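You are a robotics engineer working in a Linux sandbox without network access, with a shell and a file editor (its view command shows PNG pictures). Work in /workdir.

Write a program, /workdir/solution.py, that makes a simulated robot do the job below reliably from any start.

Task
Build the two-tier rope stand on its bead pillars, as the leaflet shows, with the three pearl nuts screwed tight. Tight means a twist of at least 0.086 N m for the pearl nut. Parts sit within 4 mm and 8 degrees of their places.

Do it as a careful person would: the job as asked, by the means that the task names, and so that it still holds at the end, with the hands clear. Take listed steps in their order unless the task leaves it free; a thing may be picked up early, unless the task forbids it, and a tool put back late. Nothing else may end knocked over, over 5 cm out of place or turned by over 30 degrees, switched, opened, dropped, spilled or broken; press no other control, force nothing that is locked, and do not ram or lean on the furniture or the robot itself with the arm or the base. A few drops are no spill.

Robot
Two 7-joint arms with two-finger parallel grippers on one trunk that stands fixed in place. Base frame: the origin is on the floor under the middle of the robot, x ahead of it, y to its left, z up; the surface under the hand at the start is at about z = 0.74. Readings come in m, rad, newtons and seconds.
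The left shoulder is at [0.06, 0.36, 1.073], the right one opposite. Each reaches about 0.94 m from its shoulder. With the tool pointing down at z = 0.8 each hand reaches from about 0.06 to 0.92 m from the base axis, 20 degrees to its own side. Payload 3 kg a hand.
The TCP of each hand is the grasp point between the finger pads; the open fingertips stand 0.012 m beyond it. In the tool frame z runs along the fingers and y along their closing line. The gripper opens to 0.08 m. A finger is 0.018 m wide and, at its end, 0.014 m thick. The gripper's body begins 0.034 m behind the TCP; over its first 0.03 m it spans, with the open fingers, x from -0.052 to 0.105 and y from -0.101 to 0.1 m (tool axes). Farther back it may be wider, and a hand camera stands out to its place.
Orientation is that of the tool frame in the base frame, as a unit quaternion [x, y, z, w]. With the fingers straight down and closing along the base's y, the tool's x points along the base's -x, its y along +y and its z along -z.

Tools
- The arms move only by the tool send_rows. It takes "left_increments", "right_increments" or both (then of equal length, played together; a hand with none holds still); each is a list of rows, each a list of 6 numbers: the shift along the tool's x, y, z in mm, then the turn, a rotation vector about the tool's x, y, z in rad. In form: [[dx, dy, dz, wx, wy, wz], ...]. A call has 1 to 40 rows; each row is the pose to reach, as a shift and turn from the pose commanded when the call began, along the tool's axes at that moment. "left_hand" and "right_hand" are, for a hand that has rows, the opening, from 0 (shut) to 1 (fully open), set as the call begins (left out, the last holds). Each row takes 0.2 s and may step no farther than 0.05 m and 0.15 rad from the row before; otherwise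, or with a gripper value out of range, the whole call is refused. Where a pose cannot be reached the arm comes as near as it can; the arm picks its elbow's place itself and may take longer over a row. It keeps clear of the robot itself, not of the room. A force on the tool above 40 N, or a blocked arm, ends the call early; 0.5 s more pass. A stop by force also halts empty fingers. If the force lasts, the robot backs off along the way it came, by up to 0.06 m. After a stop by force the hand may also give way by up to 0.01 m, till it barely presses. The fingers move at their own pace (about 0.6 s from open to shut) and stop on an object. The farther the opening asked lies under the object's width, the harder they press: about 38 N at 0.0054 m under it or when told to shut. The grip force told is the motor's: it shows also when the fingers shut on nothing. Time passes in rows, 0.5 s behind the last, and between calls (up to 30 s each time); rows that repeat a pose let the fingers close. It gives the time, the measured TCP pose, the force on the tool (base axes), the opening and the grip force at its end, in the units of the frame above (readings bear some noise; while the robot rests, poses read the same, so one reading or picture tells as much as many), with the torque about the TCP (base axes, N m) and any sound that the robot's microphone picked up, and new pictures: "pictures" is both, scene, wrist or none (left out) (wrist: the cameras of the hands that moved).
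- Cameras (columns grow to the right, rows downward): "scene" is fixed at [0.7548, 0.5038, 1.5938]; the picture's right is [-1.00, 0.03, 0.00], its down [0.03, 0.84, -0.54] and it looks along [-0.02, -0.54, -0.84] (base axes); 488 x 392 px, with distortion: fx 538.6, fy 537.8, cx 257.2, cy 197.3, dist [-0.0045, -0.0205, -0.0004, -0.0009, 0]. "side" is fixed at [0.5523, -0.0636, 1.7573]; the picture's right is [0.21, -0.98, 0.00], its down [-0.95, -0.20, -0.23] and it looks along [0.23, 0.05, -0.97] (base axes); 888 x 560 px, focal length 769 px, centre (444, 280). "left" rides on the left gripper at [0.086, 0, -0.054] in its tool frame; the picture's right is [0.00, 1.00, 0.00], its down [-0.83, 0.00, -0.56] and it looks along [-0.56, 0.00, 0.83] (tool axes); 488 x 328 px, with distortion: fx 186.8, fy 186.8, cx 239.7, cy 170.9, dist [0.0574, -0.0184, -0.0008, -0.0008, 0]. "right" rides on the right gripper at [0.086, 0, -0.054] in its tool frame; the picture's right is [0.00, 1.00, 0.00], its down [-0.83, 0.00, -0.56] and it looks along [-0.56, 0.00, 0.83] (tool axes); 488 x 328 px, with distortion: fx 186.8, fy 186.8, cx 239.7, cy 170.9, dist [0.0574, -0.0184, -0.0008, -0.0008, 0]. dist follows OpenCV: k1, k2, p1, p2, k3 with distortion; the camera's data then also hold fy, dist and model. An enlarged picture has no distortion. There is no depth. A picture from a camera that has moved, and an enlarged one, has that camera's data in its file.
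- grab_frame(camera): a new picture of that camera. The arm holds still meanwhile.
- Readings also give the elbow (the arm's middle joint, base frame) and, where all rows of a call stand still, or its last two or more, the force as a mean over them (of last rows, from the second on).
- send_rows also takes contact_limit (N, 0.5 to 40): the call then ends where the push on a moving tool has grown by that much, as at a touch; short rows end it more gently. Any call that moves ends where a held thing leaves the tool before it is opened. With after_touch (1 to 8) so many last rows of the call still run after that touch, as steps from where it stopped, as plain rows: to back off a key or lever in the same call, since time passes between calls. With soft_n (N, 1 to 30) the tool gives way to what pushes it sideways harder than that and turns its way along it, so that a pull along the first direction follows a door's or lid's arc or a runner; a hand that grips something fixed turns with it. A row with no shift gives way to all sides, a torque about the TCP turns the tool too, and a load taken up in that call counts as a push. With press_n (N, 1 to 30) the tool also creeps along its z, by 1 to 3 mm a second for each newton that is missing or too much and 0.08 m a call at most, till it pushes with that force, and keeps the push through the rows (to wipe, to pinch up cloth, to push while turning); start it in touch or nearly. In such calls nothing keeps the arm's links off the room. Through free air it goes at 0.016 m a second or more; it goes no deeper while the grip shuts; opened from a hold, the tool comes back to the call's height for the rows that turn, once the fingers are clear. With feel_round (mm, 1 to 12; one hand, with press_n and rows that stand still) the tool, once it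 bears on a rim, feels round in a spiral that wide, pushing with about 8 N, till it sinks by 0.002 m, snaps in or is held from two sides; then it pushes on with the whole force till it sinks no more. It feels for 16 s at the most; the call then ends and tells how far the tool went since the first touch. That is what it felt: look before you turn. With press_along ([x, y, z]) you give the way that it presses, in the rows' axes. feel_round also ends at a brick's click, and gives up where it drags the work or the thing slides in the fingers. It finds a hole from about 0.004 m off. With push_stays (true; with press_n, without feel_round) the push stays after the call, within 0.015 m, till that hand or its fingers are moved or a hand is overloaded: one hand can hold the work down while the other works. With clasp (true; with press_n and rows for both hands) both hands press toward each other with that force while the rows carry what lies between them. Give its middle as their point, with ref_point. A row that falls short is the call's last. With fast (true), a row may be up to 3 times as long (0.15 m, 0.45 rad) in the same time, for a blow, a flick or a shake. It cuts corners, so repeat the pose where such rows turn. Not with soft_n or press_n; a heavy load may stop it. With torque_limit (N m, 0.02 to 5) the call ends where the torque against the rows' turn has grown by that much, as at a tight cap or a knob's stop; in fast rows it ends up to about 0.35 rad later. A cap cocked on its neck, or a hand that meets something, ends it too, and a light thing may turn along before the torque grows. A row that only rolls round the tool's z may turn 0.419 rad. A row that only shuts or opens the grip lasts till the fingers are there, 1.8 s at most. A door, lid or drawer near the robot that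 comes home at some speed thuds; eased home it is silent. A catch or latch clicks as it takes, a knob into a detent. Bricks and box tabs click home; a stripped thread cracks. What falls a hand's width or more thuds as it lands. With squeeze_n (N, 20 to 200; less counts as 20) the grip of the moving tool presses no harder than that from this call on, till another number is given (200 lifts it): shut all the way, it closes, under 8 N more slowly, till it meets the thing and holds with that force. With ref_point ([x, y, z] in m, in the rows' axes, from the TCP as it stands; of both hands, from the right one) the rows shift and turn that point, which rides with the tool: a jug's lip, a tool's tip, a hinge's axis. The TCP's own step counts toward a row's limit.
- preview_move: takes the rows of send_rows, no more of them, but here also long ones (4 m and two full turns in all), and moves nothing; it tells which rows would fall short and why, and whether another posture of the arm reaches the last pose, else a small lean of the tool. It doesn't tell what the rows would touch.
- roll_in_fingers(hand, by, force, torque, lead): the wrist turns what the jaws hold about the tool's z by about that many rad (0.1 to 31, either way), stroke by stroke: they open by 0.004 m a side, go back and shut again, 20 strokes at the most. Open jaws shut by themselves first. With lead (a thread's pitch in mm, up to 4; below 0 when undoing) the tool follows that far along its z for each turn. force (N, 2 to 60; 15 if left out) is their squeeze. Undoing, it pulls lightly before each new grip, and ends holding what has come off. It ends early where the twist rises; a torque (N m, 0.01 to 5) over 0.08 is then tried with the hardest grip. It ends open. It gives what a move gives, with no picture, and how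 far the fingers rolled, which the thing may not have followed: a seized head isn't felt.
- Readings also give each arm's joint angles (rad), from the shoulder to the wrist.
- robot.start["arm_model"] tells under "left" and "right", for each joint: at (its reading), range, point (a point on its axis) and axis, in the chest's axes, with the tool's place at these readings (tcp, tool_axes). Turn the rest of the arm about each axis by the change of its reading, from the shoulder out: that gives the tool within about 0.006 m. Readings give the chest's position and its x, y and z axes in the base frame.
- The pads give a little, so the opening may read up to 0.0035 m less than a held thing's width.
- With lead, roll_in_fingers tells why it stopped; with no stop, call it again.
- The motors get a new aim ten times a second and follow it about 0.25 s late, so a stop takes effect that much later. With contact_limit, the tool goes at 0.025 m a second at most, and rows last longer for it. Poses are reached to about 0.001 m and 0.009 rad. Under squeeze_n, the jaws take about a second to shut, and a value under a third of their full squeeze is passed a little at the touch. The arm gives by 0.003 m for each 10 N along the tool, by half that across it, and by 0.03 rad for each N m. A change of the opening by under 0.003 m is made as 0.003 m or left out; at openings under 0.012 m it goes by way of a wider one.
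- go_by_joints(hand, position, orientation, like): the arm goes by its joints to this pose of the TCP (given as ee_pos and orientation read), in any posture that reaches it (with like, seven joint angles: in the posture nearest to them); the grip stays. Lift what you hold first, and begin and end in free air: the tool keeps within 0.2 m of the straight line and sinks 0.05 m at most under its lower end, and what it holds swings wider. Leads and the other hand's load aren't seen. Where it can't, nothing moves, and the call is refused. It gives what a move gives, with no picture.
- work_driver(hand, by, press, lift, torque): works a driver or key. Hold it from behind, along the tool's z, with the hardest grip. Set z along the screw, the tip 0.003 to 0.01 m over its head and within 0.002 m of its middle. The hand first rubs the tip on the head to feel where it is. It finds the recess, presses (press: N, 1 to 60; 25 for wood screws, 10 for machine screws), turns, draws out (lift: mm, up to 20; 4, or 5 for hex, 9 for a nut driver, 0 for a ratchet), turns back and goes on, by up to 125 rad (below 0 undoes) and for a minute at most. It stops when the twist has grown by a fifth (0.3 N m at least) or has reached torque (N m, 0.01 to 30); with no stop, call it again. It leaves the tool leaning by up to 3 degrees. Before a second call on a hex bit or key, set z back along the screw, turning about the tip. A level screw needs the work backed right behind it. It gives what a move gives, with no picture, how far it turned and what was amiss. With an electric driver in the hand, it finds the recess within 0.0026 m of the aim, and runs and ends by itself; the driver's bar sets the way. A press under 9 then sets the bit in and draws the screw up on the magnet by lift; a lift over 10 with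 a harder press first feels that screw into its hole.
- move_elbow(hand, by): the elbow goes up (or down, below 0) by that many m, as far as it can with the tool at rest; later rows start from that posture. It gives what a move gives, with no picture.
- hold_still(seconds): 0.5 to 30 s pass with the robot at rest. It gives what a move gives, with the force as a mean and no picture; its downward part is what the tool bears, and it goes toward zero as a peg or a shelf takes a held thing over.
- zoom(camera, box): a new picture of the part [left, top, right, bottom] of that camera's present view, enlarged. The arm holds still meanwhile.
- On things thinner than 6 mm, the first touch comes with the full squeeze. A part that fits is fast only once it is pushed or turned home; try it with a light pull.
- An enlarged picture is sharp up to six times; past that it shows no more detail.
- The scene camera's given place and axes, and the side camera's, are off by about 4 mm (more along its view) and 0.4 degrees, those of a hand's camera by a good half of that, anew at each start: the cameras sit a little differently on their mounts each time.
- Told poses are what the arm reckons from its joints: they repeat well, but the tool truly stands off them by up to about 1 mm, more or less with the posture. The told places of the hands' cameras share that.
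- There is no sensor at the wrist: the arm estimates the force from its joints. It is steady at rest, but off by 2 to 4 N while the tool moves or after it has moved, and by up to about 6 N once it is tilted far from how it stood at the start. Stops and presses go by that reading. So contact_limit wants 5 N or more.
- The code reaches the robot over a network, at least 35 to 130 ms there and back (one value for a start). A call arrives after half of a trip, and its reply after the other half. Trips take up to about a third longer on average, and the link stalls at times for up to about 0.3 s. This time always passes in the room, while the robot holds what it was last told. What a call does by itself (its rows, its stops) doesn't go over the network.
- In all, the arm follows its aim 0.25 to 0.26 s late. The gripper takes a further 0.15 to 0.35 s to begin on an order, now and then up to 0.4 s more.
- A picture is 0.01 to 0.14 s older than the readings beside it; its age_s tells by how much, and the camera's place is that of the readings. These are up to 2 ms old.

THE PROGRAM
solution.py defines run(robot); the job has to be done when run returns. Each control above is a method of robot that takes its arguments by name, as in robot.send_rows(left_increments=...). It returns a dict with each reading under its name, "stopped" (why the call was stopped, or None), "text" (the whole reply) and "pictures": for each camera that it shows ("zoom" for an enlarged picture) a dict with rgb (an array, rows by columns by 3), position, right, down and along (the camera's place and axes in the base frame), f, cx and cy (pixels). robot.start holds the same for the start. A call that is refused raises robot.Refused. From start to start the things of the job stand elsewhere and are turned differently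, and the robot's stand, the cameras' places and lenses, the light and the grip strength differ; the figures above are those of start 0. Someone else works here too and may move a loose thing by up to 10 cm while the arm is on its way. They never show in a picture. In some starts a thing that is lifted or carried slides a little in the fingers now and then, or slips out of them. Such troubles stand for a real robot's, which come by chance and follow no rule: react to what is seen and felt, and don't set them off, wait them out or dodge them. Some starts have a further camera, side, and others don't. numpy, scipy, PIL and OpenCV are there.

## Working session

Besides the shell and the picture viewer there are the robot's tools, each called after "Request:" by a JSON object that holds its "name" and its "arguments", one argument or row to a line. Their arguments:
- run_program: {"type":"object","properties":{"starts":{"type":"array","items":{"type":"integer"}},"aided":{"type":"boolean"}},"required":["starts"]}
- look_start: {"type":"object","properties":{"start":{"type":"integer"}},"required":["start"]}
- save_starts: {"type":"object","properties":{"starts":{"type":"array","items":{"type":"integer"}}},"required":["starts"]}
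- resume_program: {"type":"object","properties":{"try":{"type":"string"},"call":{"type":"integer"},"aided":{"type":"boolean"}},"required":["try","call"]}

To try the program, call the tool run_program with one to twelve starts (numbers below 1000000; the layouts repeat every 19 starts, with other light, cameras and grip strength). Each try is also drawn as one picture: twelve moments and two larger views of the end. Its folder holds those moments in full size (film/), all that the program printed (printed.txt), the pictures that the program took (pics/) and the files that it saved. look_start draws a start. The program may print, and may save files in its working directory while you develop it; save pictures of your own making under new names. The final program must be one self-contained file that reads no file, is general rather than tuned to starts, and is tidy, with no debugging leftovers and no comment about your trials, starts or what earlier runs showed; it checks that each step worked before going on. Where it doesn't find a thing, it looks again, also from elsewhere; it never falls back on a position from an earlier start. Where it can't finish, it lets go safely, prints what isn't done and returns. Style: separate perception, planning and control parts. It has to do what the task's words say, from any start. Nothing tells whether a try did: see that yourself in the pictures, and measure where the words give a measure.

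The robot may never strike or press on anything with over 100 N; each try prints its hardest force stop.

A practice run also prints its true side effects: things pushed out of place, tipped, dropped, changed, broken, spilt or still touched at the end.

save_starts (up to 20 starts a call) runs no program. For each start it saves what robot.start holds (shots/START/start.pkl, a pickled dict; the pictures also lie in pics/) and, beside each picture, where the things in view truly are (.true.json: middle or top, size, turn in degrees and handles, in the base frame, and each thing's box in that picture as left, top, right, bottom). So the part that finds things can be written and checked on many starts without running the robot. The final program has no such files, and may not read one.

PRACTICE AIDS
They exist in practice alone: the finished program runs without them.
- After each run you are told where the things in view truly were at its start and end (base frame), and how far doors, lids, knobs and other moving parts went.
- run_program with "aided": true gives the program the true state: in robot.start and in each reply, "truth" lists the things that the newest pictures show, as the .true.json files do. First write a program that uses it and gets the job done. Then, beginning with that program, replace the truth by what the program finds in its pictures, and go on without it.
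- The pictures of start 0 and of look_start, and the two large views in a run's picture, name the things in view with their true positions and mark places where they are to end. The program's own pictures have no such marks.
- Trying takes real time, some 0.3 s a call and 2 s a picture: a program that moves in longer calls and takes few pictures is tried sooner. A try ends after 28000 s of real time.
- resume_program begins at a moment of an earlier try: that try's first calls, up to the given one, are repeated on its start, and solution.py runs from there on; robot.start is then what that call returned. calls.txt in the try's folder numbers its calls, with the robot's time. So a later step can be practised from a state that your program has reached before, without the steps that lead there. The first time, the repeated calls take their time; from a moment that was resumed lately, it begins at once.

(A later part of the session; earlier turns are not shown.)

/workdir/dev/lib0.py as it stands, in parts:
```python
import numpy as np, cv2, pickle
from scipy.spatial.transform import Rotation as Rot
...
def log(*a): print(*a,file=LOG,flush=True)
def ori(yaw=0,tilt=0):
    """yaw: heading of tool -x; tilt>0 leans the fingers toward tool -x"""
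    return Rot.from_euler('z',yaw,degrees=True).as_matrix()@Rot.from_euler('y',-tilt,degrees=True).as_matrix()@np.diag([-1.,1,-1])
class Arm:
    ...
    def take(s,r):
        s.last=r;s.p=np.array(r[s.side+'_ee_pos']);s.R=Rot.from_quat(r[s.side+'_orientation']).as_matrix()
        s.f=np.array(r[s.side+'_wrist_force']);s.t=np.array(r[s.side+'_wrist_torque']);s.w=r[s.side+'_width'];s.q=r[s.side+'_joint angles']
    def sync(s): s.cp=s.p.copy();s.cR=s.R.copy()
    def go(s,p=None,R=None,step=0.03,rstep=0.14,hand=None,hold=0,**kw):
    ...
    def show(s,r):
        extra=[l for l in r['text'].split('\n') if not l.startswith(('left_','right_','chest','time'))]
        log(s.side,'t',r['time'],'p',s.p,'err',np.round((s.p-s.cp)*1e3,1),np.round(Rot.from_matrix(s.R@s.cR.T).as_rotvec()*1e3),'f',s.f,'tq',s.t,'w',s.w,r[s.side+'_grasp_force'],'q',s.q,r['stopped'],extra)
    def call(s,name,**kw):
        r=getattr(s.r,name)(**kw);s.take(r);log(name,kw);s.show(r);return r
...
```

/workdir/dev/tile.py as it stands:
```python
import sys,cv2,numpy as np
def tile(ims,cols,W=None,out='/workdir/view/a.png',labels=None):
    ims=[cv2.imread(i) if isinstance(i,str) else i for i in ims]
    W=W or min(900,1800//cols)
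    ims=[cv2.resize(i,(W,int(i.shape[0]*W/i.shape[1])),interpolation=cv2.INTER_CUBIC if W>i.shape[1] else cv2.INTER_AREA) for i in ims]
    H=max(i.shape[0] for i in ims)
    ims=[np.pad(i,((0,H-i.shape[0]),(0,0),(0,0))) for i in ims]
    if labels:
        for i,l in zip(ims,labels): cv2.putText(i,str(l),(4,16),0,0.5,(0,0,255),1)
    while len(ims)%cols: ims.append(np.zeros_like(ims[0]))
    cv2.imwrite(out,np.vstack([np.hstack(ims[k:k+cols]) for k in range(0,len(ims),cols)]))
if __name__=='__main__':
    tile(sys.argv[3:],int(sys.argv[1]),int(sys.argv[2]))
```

```bash
cd /workdir/runs/009_start8; cat log.txt | sed 's/"[a-z]* joints allow[^"]*"//; s/ q \[[^]]*\]//' | cut -c1-530 | tail -n +6 | head -24;  python3 ../../dev/tile.py 4 480 n0.png nz?.png end.png
```

```text
right t 229.5 p [ 0.6767 -0.0685  0.9044] err [-0.3  0.6 -0.6] [-2.  2.  4.] f [ 0.1 -1.4 -0.3] tq [ 0.5  -0.06  0.18] w 0.0241 22.5 None []
right t 230.4 p [ 0.6776 -0.0688  0.888 ] err [0.6 0.3 0. ] [-2.  0.  6.] f [-0.5  0.4  0.1] tq [0.13 0.16 0.06] w 0.0241 23.2 None []
[{'name': 'pearl nut', 'centre': [0.678, -0.07, 0.875], 'size': [0.026, 0.025, 0.036], 'yaw': -180.0, 'tilt': 0, 'foot_top_z': [0.857, 0.892]}]
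right t 232.4 p [ 0.6775 -0.0689  0.8801] err [0.5 0.2 5.1] [-2.  0.  6.] f [-1.2 -0.4  0.2] tq [ 0.15 -0.13 -0.08] w 0.0241 22.6 stopped in row 6 (right hand): the force on the tool changed by as much as was asked; the commanded pose now lies on the row's line, as far along as the tool got [, "stopped in row 6 (right hand): the force on the tool changed by as much as was asked; the commanded pose now lies on the row's line, as far along as the tool got"]
[{'name': 'pearl nut', 'centre': [0.678, -0.07, 0.867], 'size': [0.026, 0.025, 0.036], 'yaw': -180.0, 'tilt': 0, 'foot_top_z': [0.849, 0.884]}]
roll_in_fingers {'hand': 'right', 'by': 6.28, 'lead': 1.0, 'force': 15, 'torque': 0.1}
right t 261.0 p [ 0.6774 -0.0689  0.8782] err [-0.1  0.  -1.9] [  6.   4. -10.] f [0.6 0.  0.1] tq [ 0.27  0.15 -0.13] w 0.0382 0.0 None ['fingers rolled: 6.283', 'strokes: 4']
[{'name': 'pearl nut', 'centre': [0.678, -0.07, 0.866], 'size': [0.026, 0.025, 0.036], 'yaw': 179.0, 'tilt': 0, 'foot_top_z': [0.848, 0.883]}]
[{'name': 'large rope tray', 'centre': [0.699, -0.032, 0.801], 'size': [0.184, 0.184, 0.104], 'yaw': -89.0, 'tilt': 0, 'foot_top_z': [0.749, 0.852]}, {'name': 'small rope tray', 'centre': [0.699, -0.032, 0.848], 'size': [0.156, 0.156, 0.023], 'yaw': -90.0, 'tilt': 0, 'foot_top_z': [0.837, 0.86]}]
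roll_in_fingers {'hand': 'right', 'by': 6.28, 'lead': 1.0, 'force': 15, 'torque': 0.1}
right t 291.8 p [ 0.678  -0.0696  0.8761] err [ 0.5 -0.7 -4. ] [ 6.  4. -4.] f [0.  0.4 1.5] tq [ 0.27 -0.04  0.05] w 0.0384 0.1 None ['fingers rolled: 6.283', 'strokes: 4']
[{'name': 'pearl nut', 'centre': [0.678, -0.07, 0.865], 'size': [0.026, 0.025, 0.036], 'yaw': 180.0, 'tilt': 0, 'foot_top_z': [0.847, 0.882]}]
[{'name': 'large rope tray', 'centre': [0.7, -0.032, 0.801], 'size': [0.184, 0.184, 0.104], 'yaw': -89.0, 'tilt': 0, 'foot_top_z': [0.749, 0.852]}, {'name': 'small rope tray', 'centre': [0.699, -0.033, 0.848], 'size': [0.156, 0.156, 0.023], 'yaw': -90.0, 'tilt': 0, 'foot_top_z': [0.837, 0.86]}]
roll_in_fingers {'hand': 'right', 'by': 15, 'lead': 1.0, 'force': 15, 'torque': 0.1}
right t 355.4 p [ 0.6765 -0.0708  0.8725] err [-1.  -1.9 -7.6] [  8.   3. 701.] f [-1.  -1.4 -0.7] tq [ 0.35  0.02 -0.02] w 0.0381 0.0 None ['fingers rolled: 14.992', 'strokes: 7']
[{'name': 'pearl nut', 'centre': [0.677, -0.072, 0.862], 'size': [0.026, 0.025, 0.036], 'yaw': 41.0, 'tilt': 0, 'foot_top_z': [0.844, 0.88]}]
[{'name': 'large rope tray', 'centre': [0.699, -0.033, 0.801], 'size': [0.184, 0.184, 0.104], 'yaw': -90.0, 'tilt': 0, 'foot_top_z': [0.749, 0.852]}, {'name': 'small rope tray', 'centre': [0.698, -0.034, 0.848], 'size': [0.156, 0.156, 0.023], 'yaw': -89.0, 'tilt': 0, 'foot_top_z': [0.836, 0.86]}]
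roll_in_fingers {'hand': 'right', 'by': 15, 'lead': 1.0, 'force': 15, 'torque': 0.1}
right t 417.9 p [ 0.6638 -0.0687  0.8713] err [-13.7   0.2  -8.8] [  19.   13. 1545.] f [ 0.2 -0.8 -1.3] tq [ 0.24 -0.01 -0.02] w 0.0381 0.1 None ['fingers rolled: 8.988', 'strokes: 8']
[{'name': 'pearl nut', 'centre': [0.658, -0.067, 0.861], 'size': [0.026, 0.025, 0.036], 'yaw': -67.0, 'tilt': 0, 'foot_top_z': [0.843, 0.879]}]
[{'name': 'large rope tray', 'centre': [0.701, -0.06, 0.801], 'size': [0.184, 0.184, 0.104], 'yaw': -141.0, 'tilt': 0, 'foot_top_z': [0.749, 0.852]}, {'name': 'small rope tray', 'centre': [0.7, -0.06, 0.848], 'size': [0.156, 0.156, 0.023], 'yaw': -141.0, 'tilt': 0, 'foot_top_z': [0.837, 0.86]}]
roll_in_fingers {'hand': 'right', 'by': 15, 'lead': 1.0, 'force': 15, 'torque': 0.1}
right t 431.2 p [ 0.6626 -0.0678  0.8712] err [-14.9   1.1  -8.9] [  21.   14. 1277.] f [-0.3 -0.7  1.4] tq [ 0.07 -0.09  0.06] w 0.0381 0.1 the twist at the wrist rose to the torque asked for ['fingers rolled: 0.157', 'strokes: 2', 'stopped: the twist at the wrist rose to the torque asked for']
[{'name': 'pearl nut', 'centre': [0.657, -0.067, 0.861], 'size': [0.026, 0.025, 0.036], 'yaw': -90.0, 'tilt': 0, 'foot_top_z': [0.843, 0.879]}]
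```

View /workdir/view/a.png

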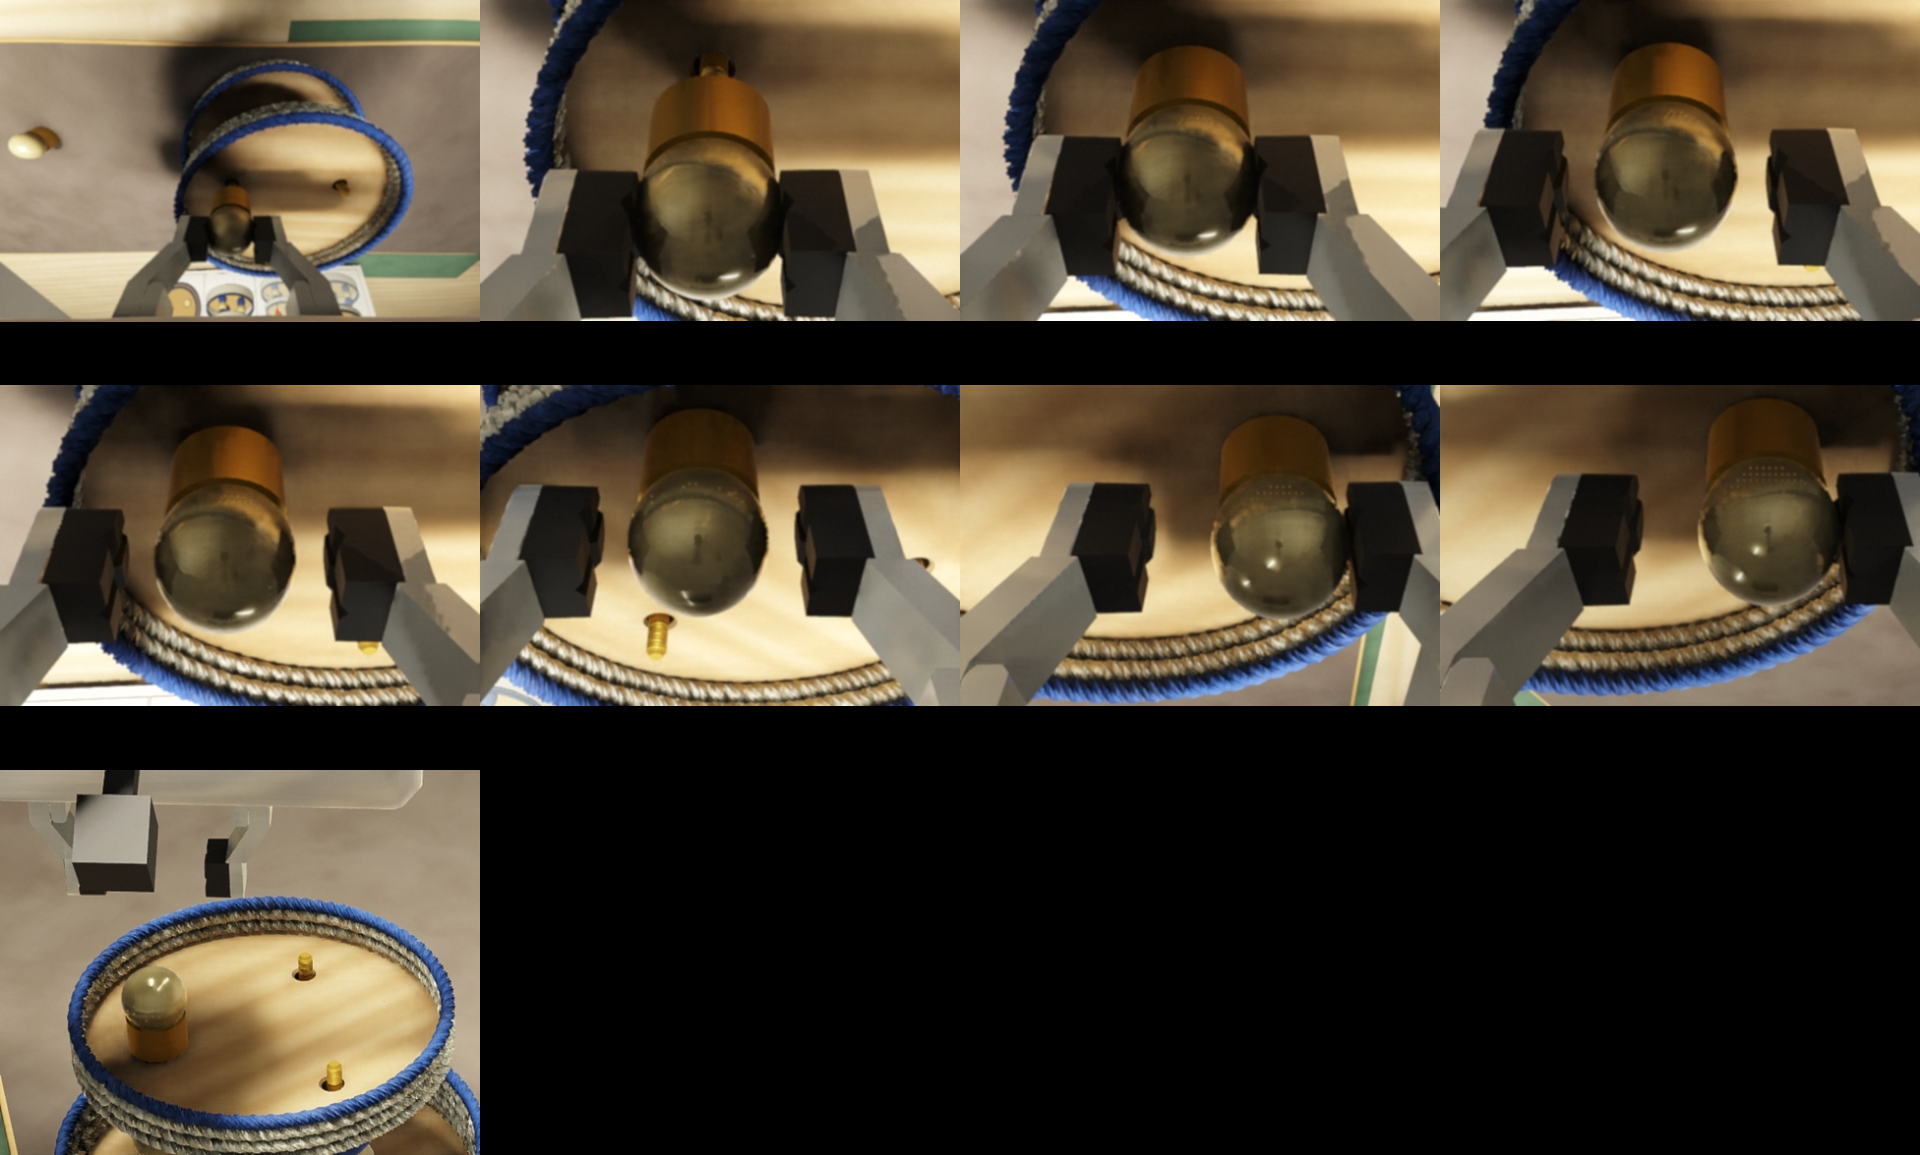

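```bash
cd /workdir; grep -n roll runs/009_start8/calls.txt; sed -i 's/^import numpy as np, cv2, pickle/import numpy as np, cv2, pickle, time\nT0=time.time()/; s/log(s.side,.t.,r\[.time.\],/log(s.side,"wall",round(time.time()-T0),"t",r["time"],/' dev/lib0.py
cat > dev/e7.py <<'E'
def tl(r): log('   TRUTH',[(t['name'][:5],t['centre'],t['yaw']) for t in r['truth'] if ('nut' in t['name'] or 'large' in t['name']) and t['centre'][2]>0.8])
def roll(A,a,n=1,dz=0,hold=0,**kw):
    rows=[[0,0,dz*k/n,0,0,a*k/n] for k in range(1,n+1)];rows+=[rows[-1]]*hold
    r=A.r.send_rows(right_increments=rows,**kw);A.take(r)
    A.cp=A.cp+A.cR[:,2]*dz/1000;A.cR=A.cR@Rot.from_rotvec([0,0,a]).as_matrix();A.show(r)
    if r['stopped']:
        y=Rot.from_matrix(A.cR.T@A.R).as_rotvec()[2];A.cR=A.cR@Rot.from_rotvec([0,0,y]).as_matrix()
    return r
def run(robot):
    R=Arm(robot,'right')
    yaw=np.degrees(np.arctan2(-R.R[1,0],-R.R[0,0]));R.go([0.677,-0.0715,0.8745],ori(yaw,0));R.go(R=ori(110,0));R.go(R=ori(190,0))
    log('free');
    for k in range(5): roll(R,0.1)
    for k in range(2): roll(R,-0.25)
    R.go(hand=0,hold=1,squeeze_n=30)
    log('stroke');r=roll(R,4.8,12,dz=0.76,torque_limit=0.06,pictures='scene');tl(r)
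    R.go(hand=0.42,hold=1);
    yaw=np.degrees(np.arctan2(-R.R[1,0],-R.R[0,0]));roll(R,-4.8,12)
    R.go(hand=0,hold=1,squeeze_n=30)
    log('stroke2');r=roll(R,1.8,5,dz=0.3,torque_limit=0.06,pictures='scene');tl(r)
    for k in range(16):
        r=roll(R,0.15,1,press_n=10,push_stays=True,pictures='scene');tl(r)
        if 'crack' in r['text']: break
E
cat dev/lib0.py dev/e7.py > solution.py
```

```text
126:126 261.0 s roll_in_fingers
130:130 291.8 s roll_in_fingers
134:134 355.4 s roll_in_fingers
138:138 417.9 s roll_in_fingers
142:142 431.2 s roll_in_fingers
```

Request:
{"name": "resume_program", "arguments": {
  "try": "009_start8",
  "call": 134,
  "aided": true
}}

```text
start 8: the program ran to its end; ended at 394 s after 32 calls; force stops 0; side effects: tt nut is still touched; picture: runs/010_start8/film.png
truly, at the start (base frame, m): large rope tray middle [0.8, -0.05, 0.801], turned -90.0 degrees; small rope tray middle [0.82, -0.265, 0.76], turned -90.0 degrees; pillar bead middle [0.865, 0.11, 0.762], turned -90.0 degrees; pillar bead middle [0.795, 0.18, 0.762], turned -90.0 degrees; pillar bead middle [0.725, 0.25, 0.762], turned -90.0 degrees; pillar pearl middle [0.795, 0.11, 0.762], turned -90.0 degrees; pillar pearl middle [0.725, 0.18, 0.762], turned -90.0 degrees; pillar pearl middle [0.865, 0.25, 0.762], turned -90.0 degrees; pillar bead middle [0.725, 0.11, 0.762], turned -90.0 degrees; pillar bead middle [0.865, 0.18, 0.762], turned -90.0 degrees; pillar bead middle [0.795, 0.25, 0.762], turned -90.0 degrees; pearl nut middle [0.685, -0.2, 0.767], turned -90.0 degrees; pearl nut middle [0.685, -0.275, 0.767], turned -90.0 degrees; pearl nut middle [0.685, -0.35, 0.767], turned -90.0 degrees; brown work board middle [0.755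, -0.05, 0.744], turned -90.0 degrees
truly, at the end (base frame, m): large rope tray middle [0.7, -0.034, 0.801], turned -89.0 degrees; small rope tray middle [0.699, -0.034, 0.848], turned -89.0 degrees; pillar bead middle [0.679, -0.072, 0.824], turned -90.0 degrees; pillar bead middle [0.743, -0.033, 0.772], turned -89.0 degrees; pillar pearl middle [0.677, 0.004, 0.798], turned -88.0 degrees; pillar pearl middle [0.678, -0.072, 0.798], turned -91.0 degrees; pillar bead middle [0.678, 0.004, 0.772], turned -86.0 degrees; pillar bead middle [0.677, 0.004, 0.824], turned -88.0 degrees; pillar bead middle [0.679, -0.072, 0.772], turned -89.0 degrees; pearl nut middle [0.678, -0.072, 0.861], turned -116.0 degrees; pearl nut middle [0.685, -0.275, 0.767], turned -90.0 degrees; pearl nut middle [0.685, -0.35, 0.767], turned -90.0 degrees; brown work board middle [0.755, -0.05, 0.744], turned -90.0 degrees; leaflet middle [1.075, -0.021, 0.873], turned -86.0 degrees
```

```bash
cd /workdir/runs/010_start8; cat log.txt | sed 's/"[a-z]* joints allow[^"]*"//; s/ q \[[^]]*\]//; s/^right //; s/ p \[[^]]*\]//' | cut -c1-260
```

```text
wall 886 t 356.2 err [0.7 0.4 0.3] [ 3.  3. -0.] f [-0.9 -0.7  0.3] tq [ 0.24 -0.07 -0.06] w 0.0381 0.1 None []
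wall 888 t 358.6 err [ 0.3  0.1 -0.1] [-3. -0.  2.] f [-0.7 -0.6  1.4] tq [ 0.23 -0.09 -0.08] w 0.0381 0.0 None []
wall 890 t 361.2 err [-0.3  0.2  0.1] [-0.  2. 10.] f [-0.9 -0.2  0.7] tq [ 0.25 -0.05 -0.04] w 0.0381 0.0 None []
free
wall 891 t 362.1 err [0.2 0.5 0.1] [-0.  2.  2.] f [-0.2 -1.5 -0.3] tq [0.41 0.04 0.01] w 0.0381 0.1 None []
wall 892 t 362.9 err [ 0.1 -0.2 -0.3] [0. 2. 1.] f [ 0.5 -1.6  0.8] tq [0.3  0.05 0.09] w 0.0381 0.0 None []
wall 892 t 363.7 err [ 0.6  0.9 -0.2] [ 0.  2. -3.] f [ 0.  -1.5 -0.1] tq [0.19 0.13 0.04] w 0.0381 0.1 None []
wall 893 t 364.6 err [ 0.6  0.  -0.6] [0. 4. 3.] f [ 0.8 -1.5 -1. ] tq [ 0.25  0.17 -0.09] w 0.0381 0.1 None []
wall 894 t 365.4 err [ 0.7 -0.1  0.3] [ 1.  4. -2.] f [ 0.2 -0.4 -0.7] tq [0.02 0.14 0.2 ] w 0.0381 0.2 None []
wall 895 t 366.2 err [0.6 0.2 0.4] [0. 2. 3.] f [0.4 0.2 1. ] tq [ 0.15 -0.02 -0.03] w 0.0381 0.0 None []
wall 895 t 367.1 err [ 0.2  0.5 -0.6] [-2.  2.  6.] f [-0.4 -2.  -1. ] tq [0.39 0.06 0.14] w 0.0381 0.1 None []
wall 903 t 368.5 err [0.3 0.4 0.1] [-2.  2.  4.] f [ 0.  -1.8 -0.8] tq [0.38 0.12 0.1 ] w 0.0242 28.6 None []
stroke
wall 937 t 371.9 err [ 0.6  0.5 -0. ] [ 3.  0. -3.] f [-1.5 -0.5  1.6] tq [ 0.26 -0.27 -0.02] w 0.0241 29.1 None []
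   TRUTH [('large', [0.699, -0.034, 0.801], -89.0), ('pearl', [0.678, -0.072, 0.861], 124.0)]
wall 944 t 373.2 err [ 0.6  0.5 -0. ] [3. 0. 1.] f [-1.1 -0.8  1.4] tq [ 0.25 -0.27 -0.02] w 0.0341 0.0 None []
wall 946 t 376.2 err [ 0.7  0.1 -0.1] [ 2.  4. 10.] f [-0.3 -1.8  0. ] tq [ 0.35  0.03 -0.02] w 0.0341 0.1 None []
wall 955 t 377.7 err [0.2 0.3 0.3] [-2.  2.  6.] f [ 0.2 -2.   0.1] tq [0.12 0.03 0.02] w 0.0244 29.2 None []
stroke2
wall 977 t 379.7 err [0.5 0.6 0.2] [-1.  4. -5.] f [0.  1.3 0.4] tq [ 0.32 -0.36  0.  ] w 0.0244 28.8 None []
   TRUTH [('large', [0.699, -0.034, 0.801], -89.0), ('pearl', [0.677, -0.072, 0.861], 21.0)]
wall 986 t 380.6 err [0.5 0.6 0.2] [-1.  4. -1.] f [-2.4 -2.1  6.1] tq [ 0.12  0.19 -0.01] w 0.0244 29.3 None []
   TRUTH [('large', [0.699, -0.034, 0.801], -89.0), ('pearl', [0.678, -0.072, 0.861], 13.0)]
wall 994 t 381.4 err [0.7 0.5 0.1] [0. 3. 2.] f [-5.3 -2.3 11.8] tq [-0.1  -0.05  0.08] w 0.0243 28.8 None []
   TRUTH [('large', [0.699, -0.034, 0.801], -89.0), ('pearl', [0.678, -0.072, 0.861], 4.0)]
wall 1005 t 382.4 err [0.8 0.5 0.1] [ 1.  3. -0.] f [-4.6 -1.8 10.2] tq [ 0.21  0.15 -0.08] w 0.0244 29.1 None []
   TRUTH [('large', [0.699, -0.034, 0.801], -89.0), ('pearl', [0.678, -0.072, 0.861], -5.0)]
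wall 1015 t 383.3 err [0.9 0.5 0.1] [ 3. -1. -0.] f [-5.8 -2.7  9. ] tq [0.39 0.06 0.04] w 0.0244 29.0 None []
   TRUTH [('large', [0.699, -0.034, 0.801], -89.0), ('pearl', [0.678, -0.072, 0.861], -13.0)]
wall 1025 t 384.1 err [ 0.9  0.5 -0. ] [ 3. -1.  3.] f [-1.7 -1.8 10.3] tq [ 0.13 -0.04 -0.11] w 0.0244 28.7 None []
   TRUTH [('large', [0.699, -0.034, 0.801], -89.0), ('pearl', [0.678, -0.072, 0.861], -22.0)]
wall 1035 t 385.0 err [ 0.9  0.5 -0. ] [ 5. -3. -0.] f [-0.9 -1.   7.7] tq [0.19 0.2  0.1 ] w 0.0244 28.9 None []
   TRUTH [('large', [0.699, -0.034, 0.801], -89.0), ('pearl', [0.678, -0.072, 0.861], -30.0)]
wall 1044 t 385.8 err [ 1.   0.4 -0.1] [ 4. -7. -2.] f [-2.1 -2.6 10.4] tq [ 0.22 -0.02  0.15] w 0.0244 28.9 None []
   TRUTH [('large', [0.699, -0.034, 0.801], -89.0), ('pearl', [0.678, -0.072, 0.861], -39.0)]
wall 1054 t 386.7 err [ 1.   0.4 -0.1] [ 1. -6.  3.] f [-2.2 -2.5 10.5] tq [0.12 0.08 0.03] w 0.0244 28.8 None []
   TRUTH [('large', [0.699, -0.034, 0.801], -89.0), ('pearl', [0.678, -0.072, 0.861], -47.0)]
wall 1063 t 387.5 err [ 1.1  0.4 -0.1] [ 0. -2.  2.] f [-1.  -2.4  8.9] tq [-0.06  0.1  -0.07] w 0.0244 28.6 None []
   TRUTH [('large', [0.699, -0.034, 0.801], -89.0), ('pearl', [0.678, -0.072, 0.861], -56.0)]
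wall 1073 t 388.3 err [ 1.1  0.4 -0.2] [ 2. -2.  2.] f [-1.8 -0.9  9.6] tq [-0.08  0.04 -0.11] w 0.0244 28.9 None []
   TRUTH [('large', [0.699, -0.034, 0.801], -89.0), ('pearl', [0.678, -0.072, 0.861], -65.0)]
wall 1084 t 389.2 err [ 1.1  0.1 -0.2] [ 2. -0.  2.] f [-2.6 -2.5 10.9] tq [ 0.07  0.07 -0.01] w 0.0244 29.4 None []
   TRUTH [('large', [0.699, -0.034, 0.801], -89.0), ('pearl', [0.678, -0.072, 0.861], -73.0)]
wall 1094 t 390.0 err [ 1.1  0.1 -0.2] [ 2. -0.  1.] f [-3.3 -2.  10.7] tq [0.13 0.05 0.05] w 0.0244 28.9 None []
   TRUTH [('large', [0.699, -0.034, 0.801], -89.0), ('pearl', [0.678, -0.072, 0.861], -82.0)]
wall 1105 t 391.0 err [ 1.1  0.  -0.3] [ 4. -1.  1.] f [-2.9 -3.5  9.6] tq [ 0.16 -0.09  0.19] w 0.0244 28.9 None []
   TRUTH [('large', [0.7, -0.034, 0.801], -89.0), ('pearl', [0.678, -0.072, 0.861], -91.0)]
wall 1114 t 391.8 err [ 1.1  0.  -0.3] [-1. -4.  6.] f [-1.9 -3.4  9.2] tq [0.16 0.02 0.02] w 0.0244 29.0 None []
   TRUTH [('large', [0.7, -0.034, 0.801], -89.0), ('pearl', [0.678, -0.072, 0.861], -99.0)]
wall 1122 t 392.6 err [ 1.1  0.  -0.4] [-1. -4.  4.] f [-3.2 -2.5 10.2] tq [0.19 0.01 0.08] w 0.0244 28.8 None []
   TRUTH [('large', [0.7, -0.034, 0.801], -89.0), ('pearl', [0.678, -0.072, 0.861], -107.0)]
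wall 1131 t 393.5 err [ 1.   0.  -0.4] [ 0. -4.  4.] f [-2.  -1.6  9.1] tq [ 0.06  0.06 -0.01] w 0.0244 28.9 None []
   TRUTH [('large', [0.7, -0.034, 0.801], -89.0), ('pearl', [0.678, -0.072, 0.861], -116.0)]
```

```bash
cd /workdir; tail -1 runs/010_start8/calls.txt; python3 - <<'E'
s=open('dev/e7.py').read()
s=s[:s.index('def run')]+'''def run(robot):
    R=Arm(robot,'right')
    yaw=np.degrees(np.arctan2(-R.R[1,0],-R.R[0,0]));R.cR=ori(yaw,0)
    R.go(hand=0.42,hold=1);R.sync();R.cR=ori(yaw,0);R.go([0.678,-0.072,0.874],ori(70,0),rstep=0.14);R.go(R=ori(190,0))
    for k in range(4):
        r=R.call('hold_still',seconds=2)
    log(r['text'])
    for k in range(4): roll(R,0.05,hold=3)
    for k in range(4): roll(R,-0.05,hold=3)
    R.go(hand=0,hold=1,squeeze_n=30)
    for k in range(16):
        r=roll(R,0.3,1,hold=2,press_n=10,push_stays=True,pictures='scene');tl(r)
        if 'crack' in r['text']: break
    log(r['text'])
'''
open('dev/e8.py','w').write(s)
E
cat dev/lib0.py dev/e8.py > solution.py
```

```text
166 393.5 s send_rows
```

Request:
{"name": "resume_program", "arguments": {
  "try": "010_start8",
  "call": 166,
  "aided": true
}}

```text
start 8: the program ran to its end; ended at 446 s after 32 calls; force stops 0; side effects: tt high is still touched; picture: runs/011_start8/film.png
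truly, at the start (base frame, m): large rope tray middle [0.8, -0.05, 0.801], turned -90.0 degrees; small rope tray middle [0.82, -0.265, 0.76], turned -90.0 degrees; pillar bead middle [0.865, 0.11, 0.762], turned -90.0 degrees; pillar bead middle [0.795, 0.18, 0.762], turned -90.0 degrees; pillar bead middle [0.725, 0.25, 0.762], turned -90.0 degrees; pillar pearl middle [0.795, 0.11, 0.762], turned -90.0 degrees; pillar pearl middle [0.725, 0.18, 0.762], turned -90.0 degrees; pillar pearl middle [0.865, 0.25, 0.762], turned -90.0 degrees; pillar bead middle [0.725, 0.11, 0.762], turned -90.0 degrees; pillar bead middle [0.865, 0.18, 0.762], turned -90.0 degrees; pillar bead middle [0.795, 0.25, 0.762], turned -90.0 degrees; pearl nut middle [0.685, -0.2, 0.767], turned -90.0 degrees; pearl nut middle [0.685, -0.275, 0.767], turned -90.0 degrees; pearl nut middle [0.685, -0.35, 0.767], turned -90.0 degrees; brown work board middle [0.755, -0.05, 0.744], turned -90.0 degrees
truly, at the end (base frame, m): large rope tray middle [0.608, -0.092, 0.801], turned 45.0 degrees; small rope tray middle [0.607, -0.091, 0.85], turned 46.0 degrees; pillar pearl middle [0.596, -0.134, 0.798], turned 48.0 degrees; pillar bead middle [0.596, -0.134, 0.772], turned 49.0 degrees; pillar bead middle [0.596, -0.134, 0.824], turned 48.0 degrees; pillar bead middle [0.65, -0.08, 0.772], turned 47.0 degrees; pearl nut middle [0.65, -0.08, 0.861], turned 116.0 degrees; pearl nut middle [0.685, -0.275, 0.767], turned -90.0 degrees; pearl nut middle [0.685, -0.35, 0.767], turned -90.0 degrees; brown work board middle [0.755, -0.05, 0.744], turned -90.0 degrees; leaflet middle [1.075, -0.021, 0.873], turned -86.0 degrees
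```

```bash
cd /workdir/runs/011_start8; cat log.txt | grep -v "^left\|^chest\|^hold_still\|joint angles\|elbow" | sed 's/"[a-z]* joints allow[^"]*"//; s/ q \[[^]]*\]//; s/^right //; s/ p \[[^]]*\]//' | cut -c1-260
```

```text
wall 669 t 394.9 err [ 0.1  0.6 -1.6] [-2. -4. -1.] f [0.1 0.3 5.7] tq [ 0.07  0.06 -0.04] w 0.0333 0.1 None []
wall 700 t 398.8 err [ 0.2 -0.8 -2.3] [ -8.  -3. -16.] f [ 0.2 -2.5  5. ] tq [ 0.22 -0.29 -0.35] w 0.0337 1.1 None []
wall 735 t 402.5 err [-0.4  0.4 -2.3] [  4.   2. -14.] f [-0.2 -0.6  4.1] tq [ 0.45 -0.28 -0.11] w 0.0339 1.1 None []
wall 754 t 405.1 err [-0.3  0.5 -2.4] [  4.   2. -10.] f [-1.  -0.6  5.4] tq [ 0.47 -0.24 -0.08] w 0.0339 1.4 None []
wall 772 t 407.8 err [-0.2  0.5 -2.5] [  4.   2. -10.] f [-1.2 -0.6  5.4] tq [ 0.5  -0.22 -0.01] w 0.0339 1.4 None []
wall 791 t 410.4 err [-0.2  0.5 -2.5] [ 4.  2. -8.] f [ 0.4 -0.4  4. ] tq [ 0.45 -0.26 -0.03] w 0.0339 1.6 None []
wall 808 t 413.0 err [-0.2  0.6 -2.6] [ 4.  2. -8.] f [-0.3 -0.4  4.7] tq [ 0.48 -0.24  0.  ] w 0.0338 1.4 None []
time: 413.0
right_ee_pos: [0.6778, -0.0714, 0.8714]
right_orientation: [0.997, 0.083, -0.001, -0.002]
right_wrist_force: [-0.3, -0.4, 4.7]
right_mean force: [-0.13, -0.4, 4.43]
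right_wrist_torque: [0.48, -0.24, 0.0]
right_width: 0.0338
right_grasp_force: 1.4
wall 818 t 414.5 err [-0.6  0.4 -2.4] [4. 0. 2.] f [-0.1  0.   3.8] tq [ 0.41 -0.29  0.14] w 0.0334 0.6 None []
wall 829 t 415.9 err [-1.1  0.1 -2.3] [ 4.  0. -2.] f [-1.  -0.5  4. ] tq [ 0.37 -0.17 -0.07] w 0.0334 0.7 None []
wall 840 t 417.3 err [-1.4  0.1 -2.4] [8. 2. 3.] f [-2.8 -0.4  5. ] tq [0.52 0.02 0.08] w 0.0335 0.2 None []
wall 850 t 418.8 err [-2.1  0.6 -2.4] [ 6. -4.  3.] f [-3.3 -1.1  4.1] tq [ 0.14 -0.11 -0.1 ] w 0.0334 0.0 None []
wall 860 t 420.2 err [-0.7  0.7 -2.2] [-2. -4. -5.] f [-0.3  0.   4.8] tq [ 0.14  0.   -0.04] w 0.0334 0.3 None []
wall 870 t 421.6 err [-0.1  0.  -2.3] [ 6.  0. -4.] f [ 0.2 -0.8  6.2] tq [ 0.35  0.04 -0.02] w 0.0335 0.4 None []
wall 879 t 423.1 err [-0.1  0.3 -2. ] [ 2. -2. -2.] f [ 0.3 -0.3  6.6] tq [ 0.5  -0.23  0.  ] w 0.0335 1.2 None []
wall 889 t 424.5 err [-0.4  1.1 -2.2] [ 6.  1. -4.] f [0.9 0.8 6.2] tq [ 0.28  0.09 -0.18] w 0.0335 0.5 None []
wall 900 t 425.9 err [-0.4  0.6 -1.8] [ 2.  0. -4.] f [1.7 1.9 6.2] tq [ 0.17 -0.09 -0.07] w 0.0 19.9 None []
wall 910 t 427.4 err [ 0.   0.6 -2.3] [ 5. -8. -1.] f [ 1.6 -0.5  9.3] tq [0.17 0.03 0.21] w 0.0 19.9 None []
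   TRUTH [('large', [0.614, -0.093, 0.801], 48.0), ('pearl', [0.656, -0.08, 0.861], 60.0)]
wall 919 t 428.6 err [ 1.8 -0.4 -2.3] [ 7. -8.  4.] f [ 3.2 -0.3  8.5] tq [ 0.39 -0.11  0.05] w 0.0 19.8 None []
   TRUTH [('large', [0.614, -0.093, 0.801], 48.0), ('pearl', [0.656, -0.08, 0.861], 71.0)]
wall 928 t 429.9 err [ 1.7 -0.9 -2.6] [ 1. -3. -2.] f [ 3.1 -2.8 11. ] tq [ 0.01  0.04 -0.04] w 0.0 20.2 None []
   TRUTH [('large', [0.61, -0.092, 0.801], 46.0), ('pearl', [0.652, -0.08, 0.861], 91.0)]
wall 935 t 431.1 err [ 1.9 -0.3 -2.2] [ 2. -8. -1.] f [ 6.   0.8 10.3] tq [ 0.17 -0.1   0.07] w 0.0 20.2 None []
   TRUTH [('large', [0.61, -0.092, 0.801], 46.0), ('pearl', [0.652, -0.08, 0.861], 105.0)]
wall 943 t 432.4 err [ 1.7  0.  -2.2] [ 1. -6. -2.] f [ 5.  -1.1  8.1] tq [ 0.24  0.04 -0.1 ] w 0.0 20.1 None []
   TRUTH [('large', [0.61, -0.092, 0.801], 46.0), ('pearl', [0.652, -0.08, 0.861], 105.0)]
wall 951 t 433.7 err [ 2.7 -0.1 -2.6] [ 3. -6. -1.] f [ 5.5 -0.7 12.1] tq [ 0.17 -0.01  0.02] w 0.0 20.4 None []
   TRUTH [('large', [0.61, -0.092, 0.801], 46.0), ('pearl', [0.652, -0.08, 0.861], 105.0)]
wall 958 t 434.9 err [ 2.4 -0.3 -1.8] [ -1. -13.  -8.] f [ 5.8 -0.9 10.5] tq [ 0.26 -0.12  0.02] w 0.0 20.6 None []
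   TRUTH [('large', [0.609, -0.092, 0.801], 46.0), ('pearl', [0.652, -0.08, 0.861], 105.0)]
wall 965 t 436.2 err [ 2.3 -0.8 -2.2] [  1. -11.   2.] f [ 4.4 -0.3  8.3] tq [ 0.06  0.05 -0.03] w 0.0 20.3 None []
   TRUTH [('large', [0.609, -0.092, 0.801], 46.0), ('pearl', [0.652, -0.08, 0.861], 105.0)]
wall 973 t 437.4 err [ 2.9 -1.  -2.1] [ -3. -11.  -0.] f [ 6.4 -2.2 11.4] tq [ 0.17 -0.02  0.02] w 0.0 20.2 None []
   TRUTH [('large', [0.609, -0.092, 0.801], 46.0), ('pearl', [0.651, -0.08, 0.861], 107.0)]
wall 982 t 438.7 err [ 2.4 -0.7 -2.4] [ -2. -11.  -3.] f [ 5.3 -2.   9.3] tq [ 0.24 -0.05  0.08] w 0.0 19.9 None []
   TRUTH [('large', [0.609, -0.092, 0.801], 46.0), ('pearl', [0.651, -0.08, 0.861], 107.0)]
wall 991 t 439.9 err [ 2.5 -0.7 -2.4] [ -4. -12.  -4.] f [ 5.2 -0.6  9.9] tq [ 0.2  -0.22 -0.17] w 0.0 20.5 None []
   TRUTH [('large', [0.609, -0.092, 0.801], 46.0), ('pearl', [0.651, -0.08, 0.861], 110.0)]
wall 999 t 441.2 err [ 2.6 -1.1 -2.5] [ 1. -6. -3.] f [ 3.8 -1.9  9.3] tq [ 0.14 -0.18  0.06] w 0.0 20.3 None []
   TRUTH [('large', [0.609, -0.092, 0.801], 45.0), ('pearl', [0.651, -0.08, 0.861], 111.0)]
wall 1008 t 442.4 err [ 2.7 -1.1 -2.5] [-0. -8. -0.] f [ 5.6 -1.6 10.6] tq [ 0.14 -0.13 -0.03] w 0.0 20.7 None []
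   TRUTH [('large', [0.608, -0.092, 0.801], 45.0), ('pearl', [0.651, -0.08, 0.861], 112.0)]
wall 1016 t 443.7 err [ 2.9 -1.  -2.5] [ -2. -10.  -0.] f [ 5.1 -2.  10.5] tq [ 0.07 -0.14  0.03] w 0.0 20.6 None []
   TRUTH [('large', [0.608, -0.092, 0.801], 45.0), ('pearl', [0.651, -0.08, 0.861], 114.0)]
wall 1024 t 444.9 err [ 2.6 -0.9 -2.4] [  1. -10.  -3.] f [ 5.1 -2.1  9.7] tq [ 0.21 -0.21  0.06] w 0.0 19.9 None []
   TRUTH [('large', [0.608, -0.092, 0.801], 45.0), ('pearl', [0.65, -0.08, 0.861], 115.0)]
wall 1032 t 446.2 err [ 2.3 -1.1 -2.8] [-1. -7. -1.] f [ 4.3 -0.7  9. ] tq [0.14 0.06 0.02] w 0.0 20.1 None []
   TRUTH [('large', [0.608, -0.092, 0.801], 45.0), ('pearl', [0.65, -0.08, 0.861], 116.0)]
time: 446.2
right_ee_pos: [0.6803, -0.0731, 0.8712]
right_orientation: [0.676, 0.737, 0.002, 0.003]
right_wrist_force: [4.3, -0.7, 9.0]
right_mean force: [4.61, -0.84, 9.1]
right_still pressing with: 10
right_wrist_torque: [0.14, 0.06, 0.02]
right_width: 0.0
right_grasp_force: 20.1
joints allow a turn about the tool's z of: [0.524, -6.109]
```

```bash
cd /workdir; python3 - <<'E'
s=open('dev/e7.py').read()
s=s[:s.index('def run')]+'''def yaw(R): return np.degrees(np.arctan2(-R.R[1,0],-R.R[0,0]))
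def back(R,P):
    R.go(R.cp+[0,0,0.002],hand=0.42,hold=2);R.go(R.cp+[0,0,0.008]);R.sync();R.go(P+[0,0,0.008],ori(yaw(R),0))
    n=np.radians((190-yaw(R))%360);roll(R,-n,int(np.ceil(n/0.4)));R.sync();R.go(P,ori(190,0));R.go(hand=0,hold=1,squeeze_n=40)
def run(robot):
    R=Arm(robot,'right');P=np.array([0.678,-0.072,0.875])
    back(R,P);used=0
    for lim in [0.03,0.03,0.05,0.05,0.08,0.08,0.12,0.12,0.2,0.2,0.3,0.3]:
        if used>3.6: back(R,P);used=0
        y0=yaw(R);log('LIM',lim)
        r=roll(R,1.2,10,torque_limit=lim,press_n=10,push_stays=True,pictures='scene');tl(r)
        d=np.radians((y0-yaw(R)+10)%360-10);used+=d;log('   turned',round(d,3))
        if 'crack' in r['text']: break
'''
open('dev/e8.py','w').write(s)
E
cat dev/lib0.py dev/e8.py > solution.py
```

```text
(no output)
```

Request:
{"name": "resume_program", "arguments": {
  "try": "010_start8",
  "call": 166,
  "aided": true
}}

```text
start 8: the program ran to its end; ended at 418 s after 18 calls; force stops 0; side effects: tt nut is still touched; picture: runs/012_start8/film.png
truly, at the start (base frame, m): large rope tray middle [0.8, -0.05, 0.801], turned -90.0 degrees; small rope tray middle [0.82, -0.265, 0.76], turned -90.0 degrees; pillar bead middle [0.865, 0.11, 0.762], turned -90.0 degrees; pillar bead middle [0.795, 0.18, 0.762], turned -90.0 degrees; pillar bead middle [0.725, 0.25, 0.762], turned -90.0 degrees; pillar pearl middle [0.795, 0.11, 0.762], turned -90.0 degrees; pillar pearl middle [0.725, 0.18, 0.762], turned -90.0 degrees; pillar pearl middle [0.865, 0.25, 0.762], turned -90.0 degrees; pillar bead middle [0.725, 0.11, 0.762], turned -90.0 degrees; pillar bead middle [0.865, 0.18, 0.762], turned -90.0 degrees; pillar bead middle [0.795, 0.25, 0.762],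 turned -90.0 degrees; pearl nut middle [0.685, -0.2, 0.767], turned -90.0 degrees; pearl nut middle [0.685, -0.275, 0.767], turned -90.0 degrees; pearl nut middle [0.685, -0.35, 0.767], turned -90.0 degrees; brown work board middle [0.755, -0.05, 0.744], turned -90.0 degrees
truly, at the end (base frame, m): large rope tray middle [0.698, -0.033, 0.801], turned -87.0 degrees; small rope tray middle [0.698, -0.034, 0.848], turned -87.0 degrees; pillar bead middle [0.679, -0.073, 0.824], turned -87.0 degrees; pillar bead middle [0.742, -0.031, 0.772], turned -86.0 degrees; pillar pearl middle [0.674, 0.003, 0.798], turned -85.0 degrees; pillar pearl middle [0.679, -0.073, 0.798], turned -89.0 degrees; pillar bead middle [0.675, 0.003, 0.772], turned -83.0 degrees; pillar bead middle [0.675, 0.004, 0.824], turned -85.0 degrees; pillar bead middle [0.679, -0.073, 0.772], turned -87.0 degrees; pearl nut middle [0.678, -0.073, 0.861], turned 160.0 degrees; pearl nut middle [0.685, -0.275, 0.767], turned -90.0 degrees; pearl nut middle [0.685, -0.35, 0.767], turned -90.0 degrees; brown work board middle [0.755, -0.05, 0.744], turned -90.0 degrees; leaflet middle [1.075, -0.021, 0.873], turned -86.0 degrees
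```

```bash
cd /workdir/runs/012_start8; cat log.txt | grep -v "^left\|^chest\|^hold_still\|joint angles\|elbow" | sed 's/"[a-z]* joints allow[^"]*"//; s/ q \[[^]]*\]//; s/^right //; s/ err \[[^]]*\] \[[^]]*\]//; s/; the commanded pose.*//' | cut -c1-260
```

```text
wall 23 t 395.2 p [ 0.6778 -0.0709  0.8717] f [0.1 0.6 3.2] tq [ 0.16 -0.03 -0.09] w 0.0333 0.1 None []
wall 30 t 396.1 p [ 0.6775 -0.0711  0.8764] f [0.3 0.2 0.2] tq [ 0.16 -0.05 -0.14] w 0.0334 0.0 None []
wall 31 t 397.0 p [ 0.6775 -0.0723  0.8837] f [-0.1 -0.4  0.3] tq [ 0.2   0.06 -0.05] w 0.0334 0.1 None []
wall 33 t 399.9 p [ 0.6773 -0.0722  0.8827] f [-0.2 -2.3  1.1] tq [0.42 0.16 0.07] w 0.0334 0.0 None []
wall 34 t 400.7 p [ 0.6783 -0.0718  0.8764] f [ 0.5 -2.1  0.4] tq [0.32 0.15 0.01] w 0.0334 0.0 None []
wall 42 t 402.1 p [ 0.6784 -0.0715  0.8759] f [ 0.  -2.3 -0.7] tq [0.45 0.02 0.11] w 0.0239 28.8 None []
LIM 0.03
wall 51 t 403.0 p [ 0.6784 -0.0715  0.8759] f [-0.3  0.3  0.5] tq [ 0.09 -0.08 -0.08] w 0.0239 29.0 stopped in row 2 (right hand): the torque grew by the amount asked
   TRUTH [('large', [0.699, -0.034, 0.801], -89.0), ('pearl', [0.678, -0.072, 0.861], -117.0)]
   turned 0.018
LIM 0.03
wall 61 t 404.0 p [ 0.6784 -0.0715  0.8759] f [-0.1  0.6  0.3] tq [0.09 0.05 0.21] w 0.0239 29.7 stopped in row 2 (right hand): the torque grew by the amount asked
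   TRUTH [('large', [0.699, -0.034, 0.801], -89.0), ('pearl', [0.678, -0.072, 0.861], -120.0)]
   turned 0.046
LIM 0.05
wall 80 t 406.7 p [ 0.6781 -0.0716  0.8753] f [-4.3 -3.4 10.1] tq [0.25 0.05 0.26] w 0.0239 29.0 None []
   TRUTH [('large', [0.7, -0.034, 0.801], -89.0), ('pearl', [0.678, -0.072, 0.861], 172.0)]
   turned 1.19
LIM 0.05
wall 85 t 407.9 p [ 0.6782 -0.072   0.8749] f [-1.1 -0.4  0.6] tq [ 0.08 -0.1  -0.06] w 0.0241 28.8 stopped in row 3 (right hand): the torque grew by the amount asked
   TRUTH [('large', [0.699, -0.034, 0.801], -88.0), ('pearl', [0.678, -0.073, 0.861], 164.0)]
   turned 0.167
LIM 0.08
wall 90 t 408.8 p [ 0.6783 -0.072   0.8749] f [-0.6 -0.6  1.8] tq [ 0.18 -0.22 -0.13] w 0.0241 28.9 stopped in row 2 (right hand): the torque grew by the amount asked
   TRUTH [('large', [0.698, -0.033, 0.801], -87.0), ('pearl', [0.678, -0.073, 0.861], 163.0)]
   turned 0.008
LIM 0.08
wall 95 t 409.7 p [ 0.6783 -0.072   0.8748] f [-1.3  0.  -0.1] tq [ 0.16 -0.13 -0.03] w 0.0241 29.0 stopped in row 2 (right hand): the torque grew by the amount asked
   TRUTH [('large', [0.698, -0.033, 0.801], -87.0), ('pearl', [0.678, -0.073, 0.861], 163.0)]
   turned 0.01
LIM 0.12
wall 100 t 410.6 p [ 0.6785 -0.0723  0.8746] f [-0.1 -0.9  0.2] tq [ 0.11 -0.02 -0.14] w 0.0241 28.9 stopped in row 2 (right hand): the torque grew by the amount asked
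   TRUTH [('large', [0.698, -0.033, 0.801], -87.0), ('pearl', [0.678, -0.073, 0.861], 163.0)]
   turned 0.012
LIM 0.12
wall 104 t 411.5 p [ 0.6785 -0.0722  0.8745] f [ 0.3 -0.1  1.2] tq [ 0.43 -0.01 -0.19] w 0.0241 28.8 stopped in row 2 (right hand): the torque grew by the amount asked
   TRUTH [('large', [0.698, -0.033, 0.801], -87.0), ('pearl', [0.678, -0.073, 0.861], 162.0)]
   turned 0.008
LIM 0.2
wall 109 t 412.4 p [ 0.6785 -0.0723  0.8745] f [ 0.8 -0.2  0.5] tq [ 0.08  0.15 -0.1 ] w 0.0241 29.0 stopped in row 2 (right hand): the torque grew by the amount asked
   TRUTH [('large', [0.698, -0.033, 0.801], -87.0), ('pearl', [0.678, -0.073, 0.861], 162.0)]
   turned 0.01
LIM 0.2
wall 114 t 413.3 p [ 0.6785 -0.0723  0.8744] f [ 0.2 -0.6  1.3] tq [ 0.23 -0.28 -0.02] w 0.0241 29.0 stopped in row 2 (right hand): the torque grew by the amount asked
   TRUTH [('large', [0.698, -0.033, 0.801], -87.0), ('pearl', [0.678, -0.073, 0.861], 162.0)]
   turned 0.007
LIM 0.3
wall 119 t 414.2 p [ 0.6786 -0.0724  0.8744] f [-0.3 -1.9  1.7] tq [ 0.34 -0.12  0.14] w 0.0241 28.9 stopped in row 2 (right hand): the torque grew by the amount asked
   TRUTH [('large', [0.698, -0.033, 0.801], -87.0), ('pearl', [0.678, -0.073, 0.861], 162.0)]
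   turned 0.016
LIM 0.3
wall 138 t 418.1 p [ 0.6791 -0.0711  0.8717] f [-2.1 -1.1  7.5] tq [0.1  0.02 0.02] w 0.0242 28.9 None []
   TRUTH [('large', [0.698, -0.033, 0.801], -87.0), ('pearl', [0.678, -0.073, 0.861], 160.0)]
   turned 1.189
```

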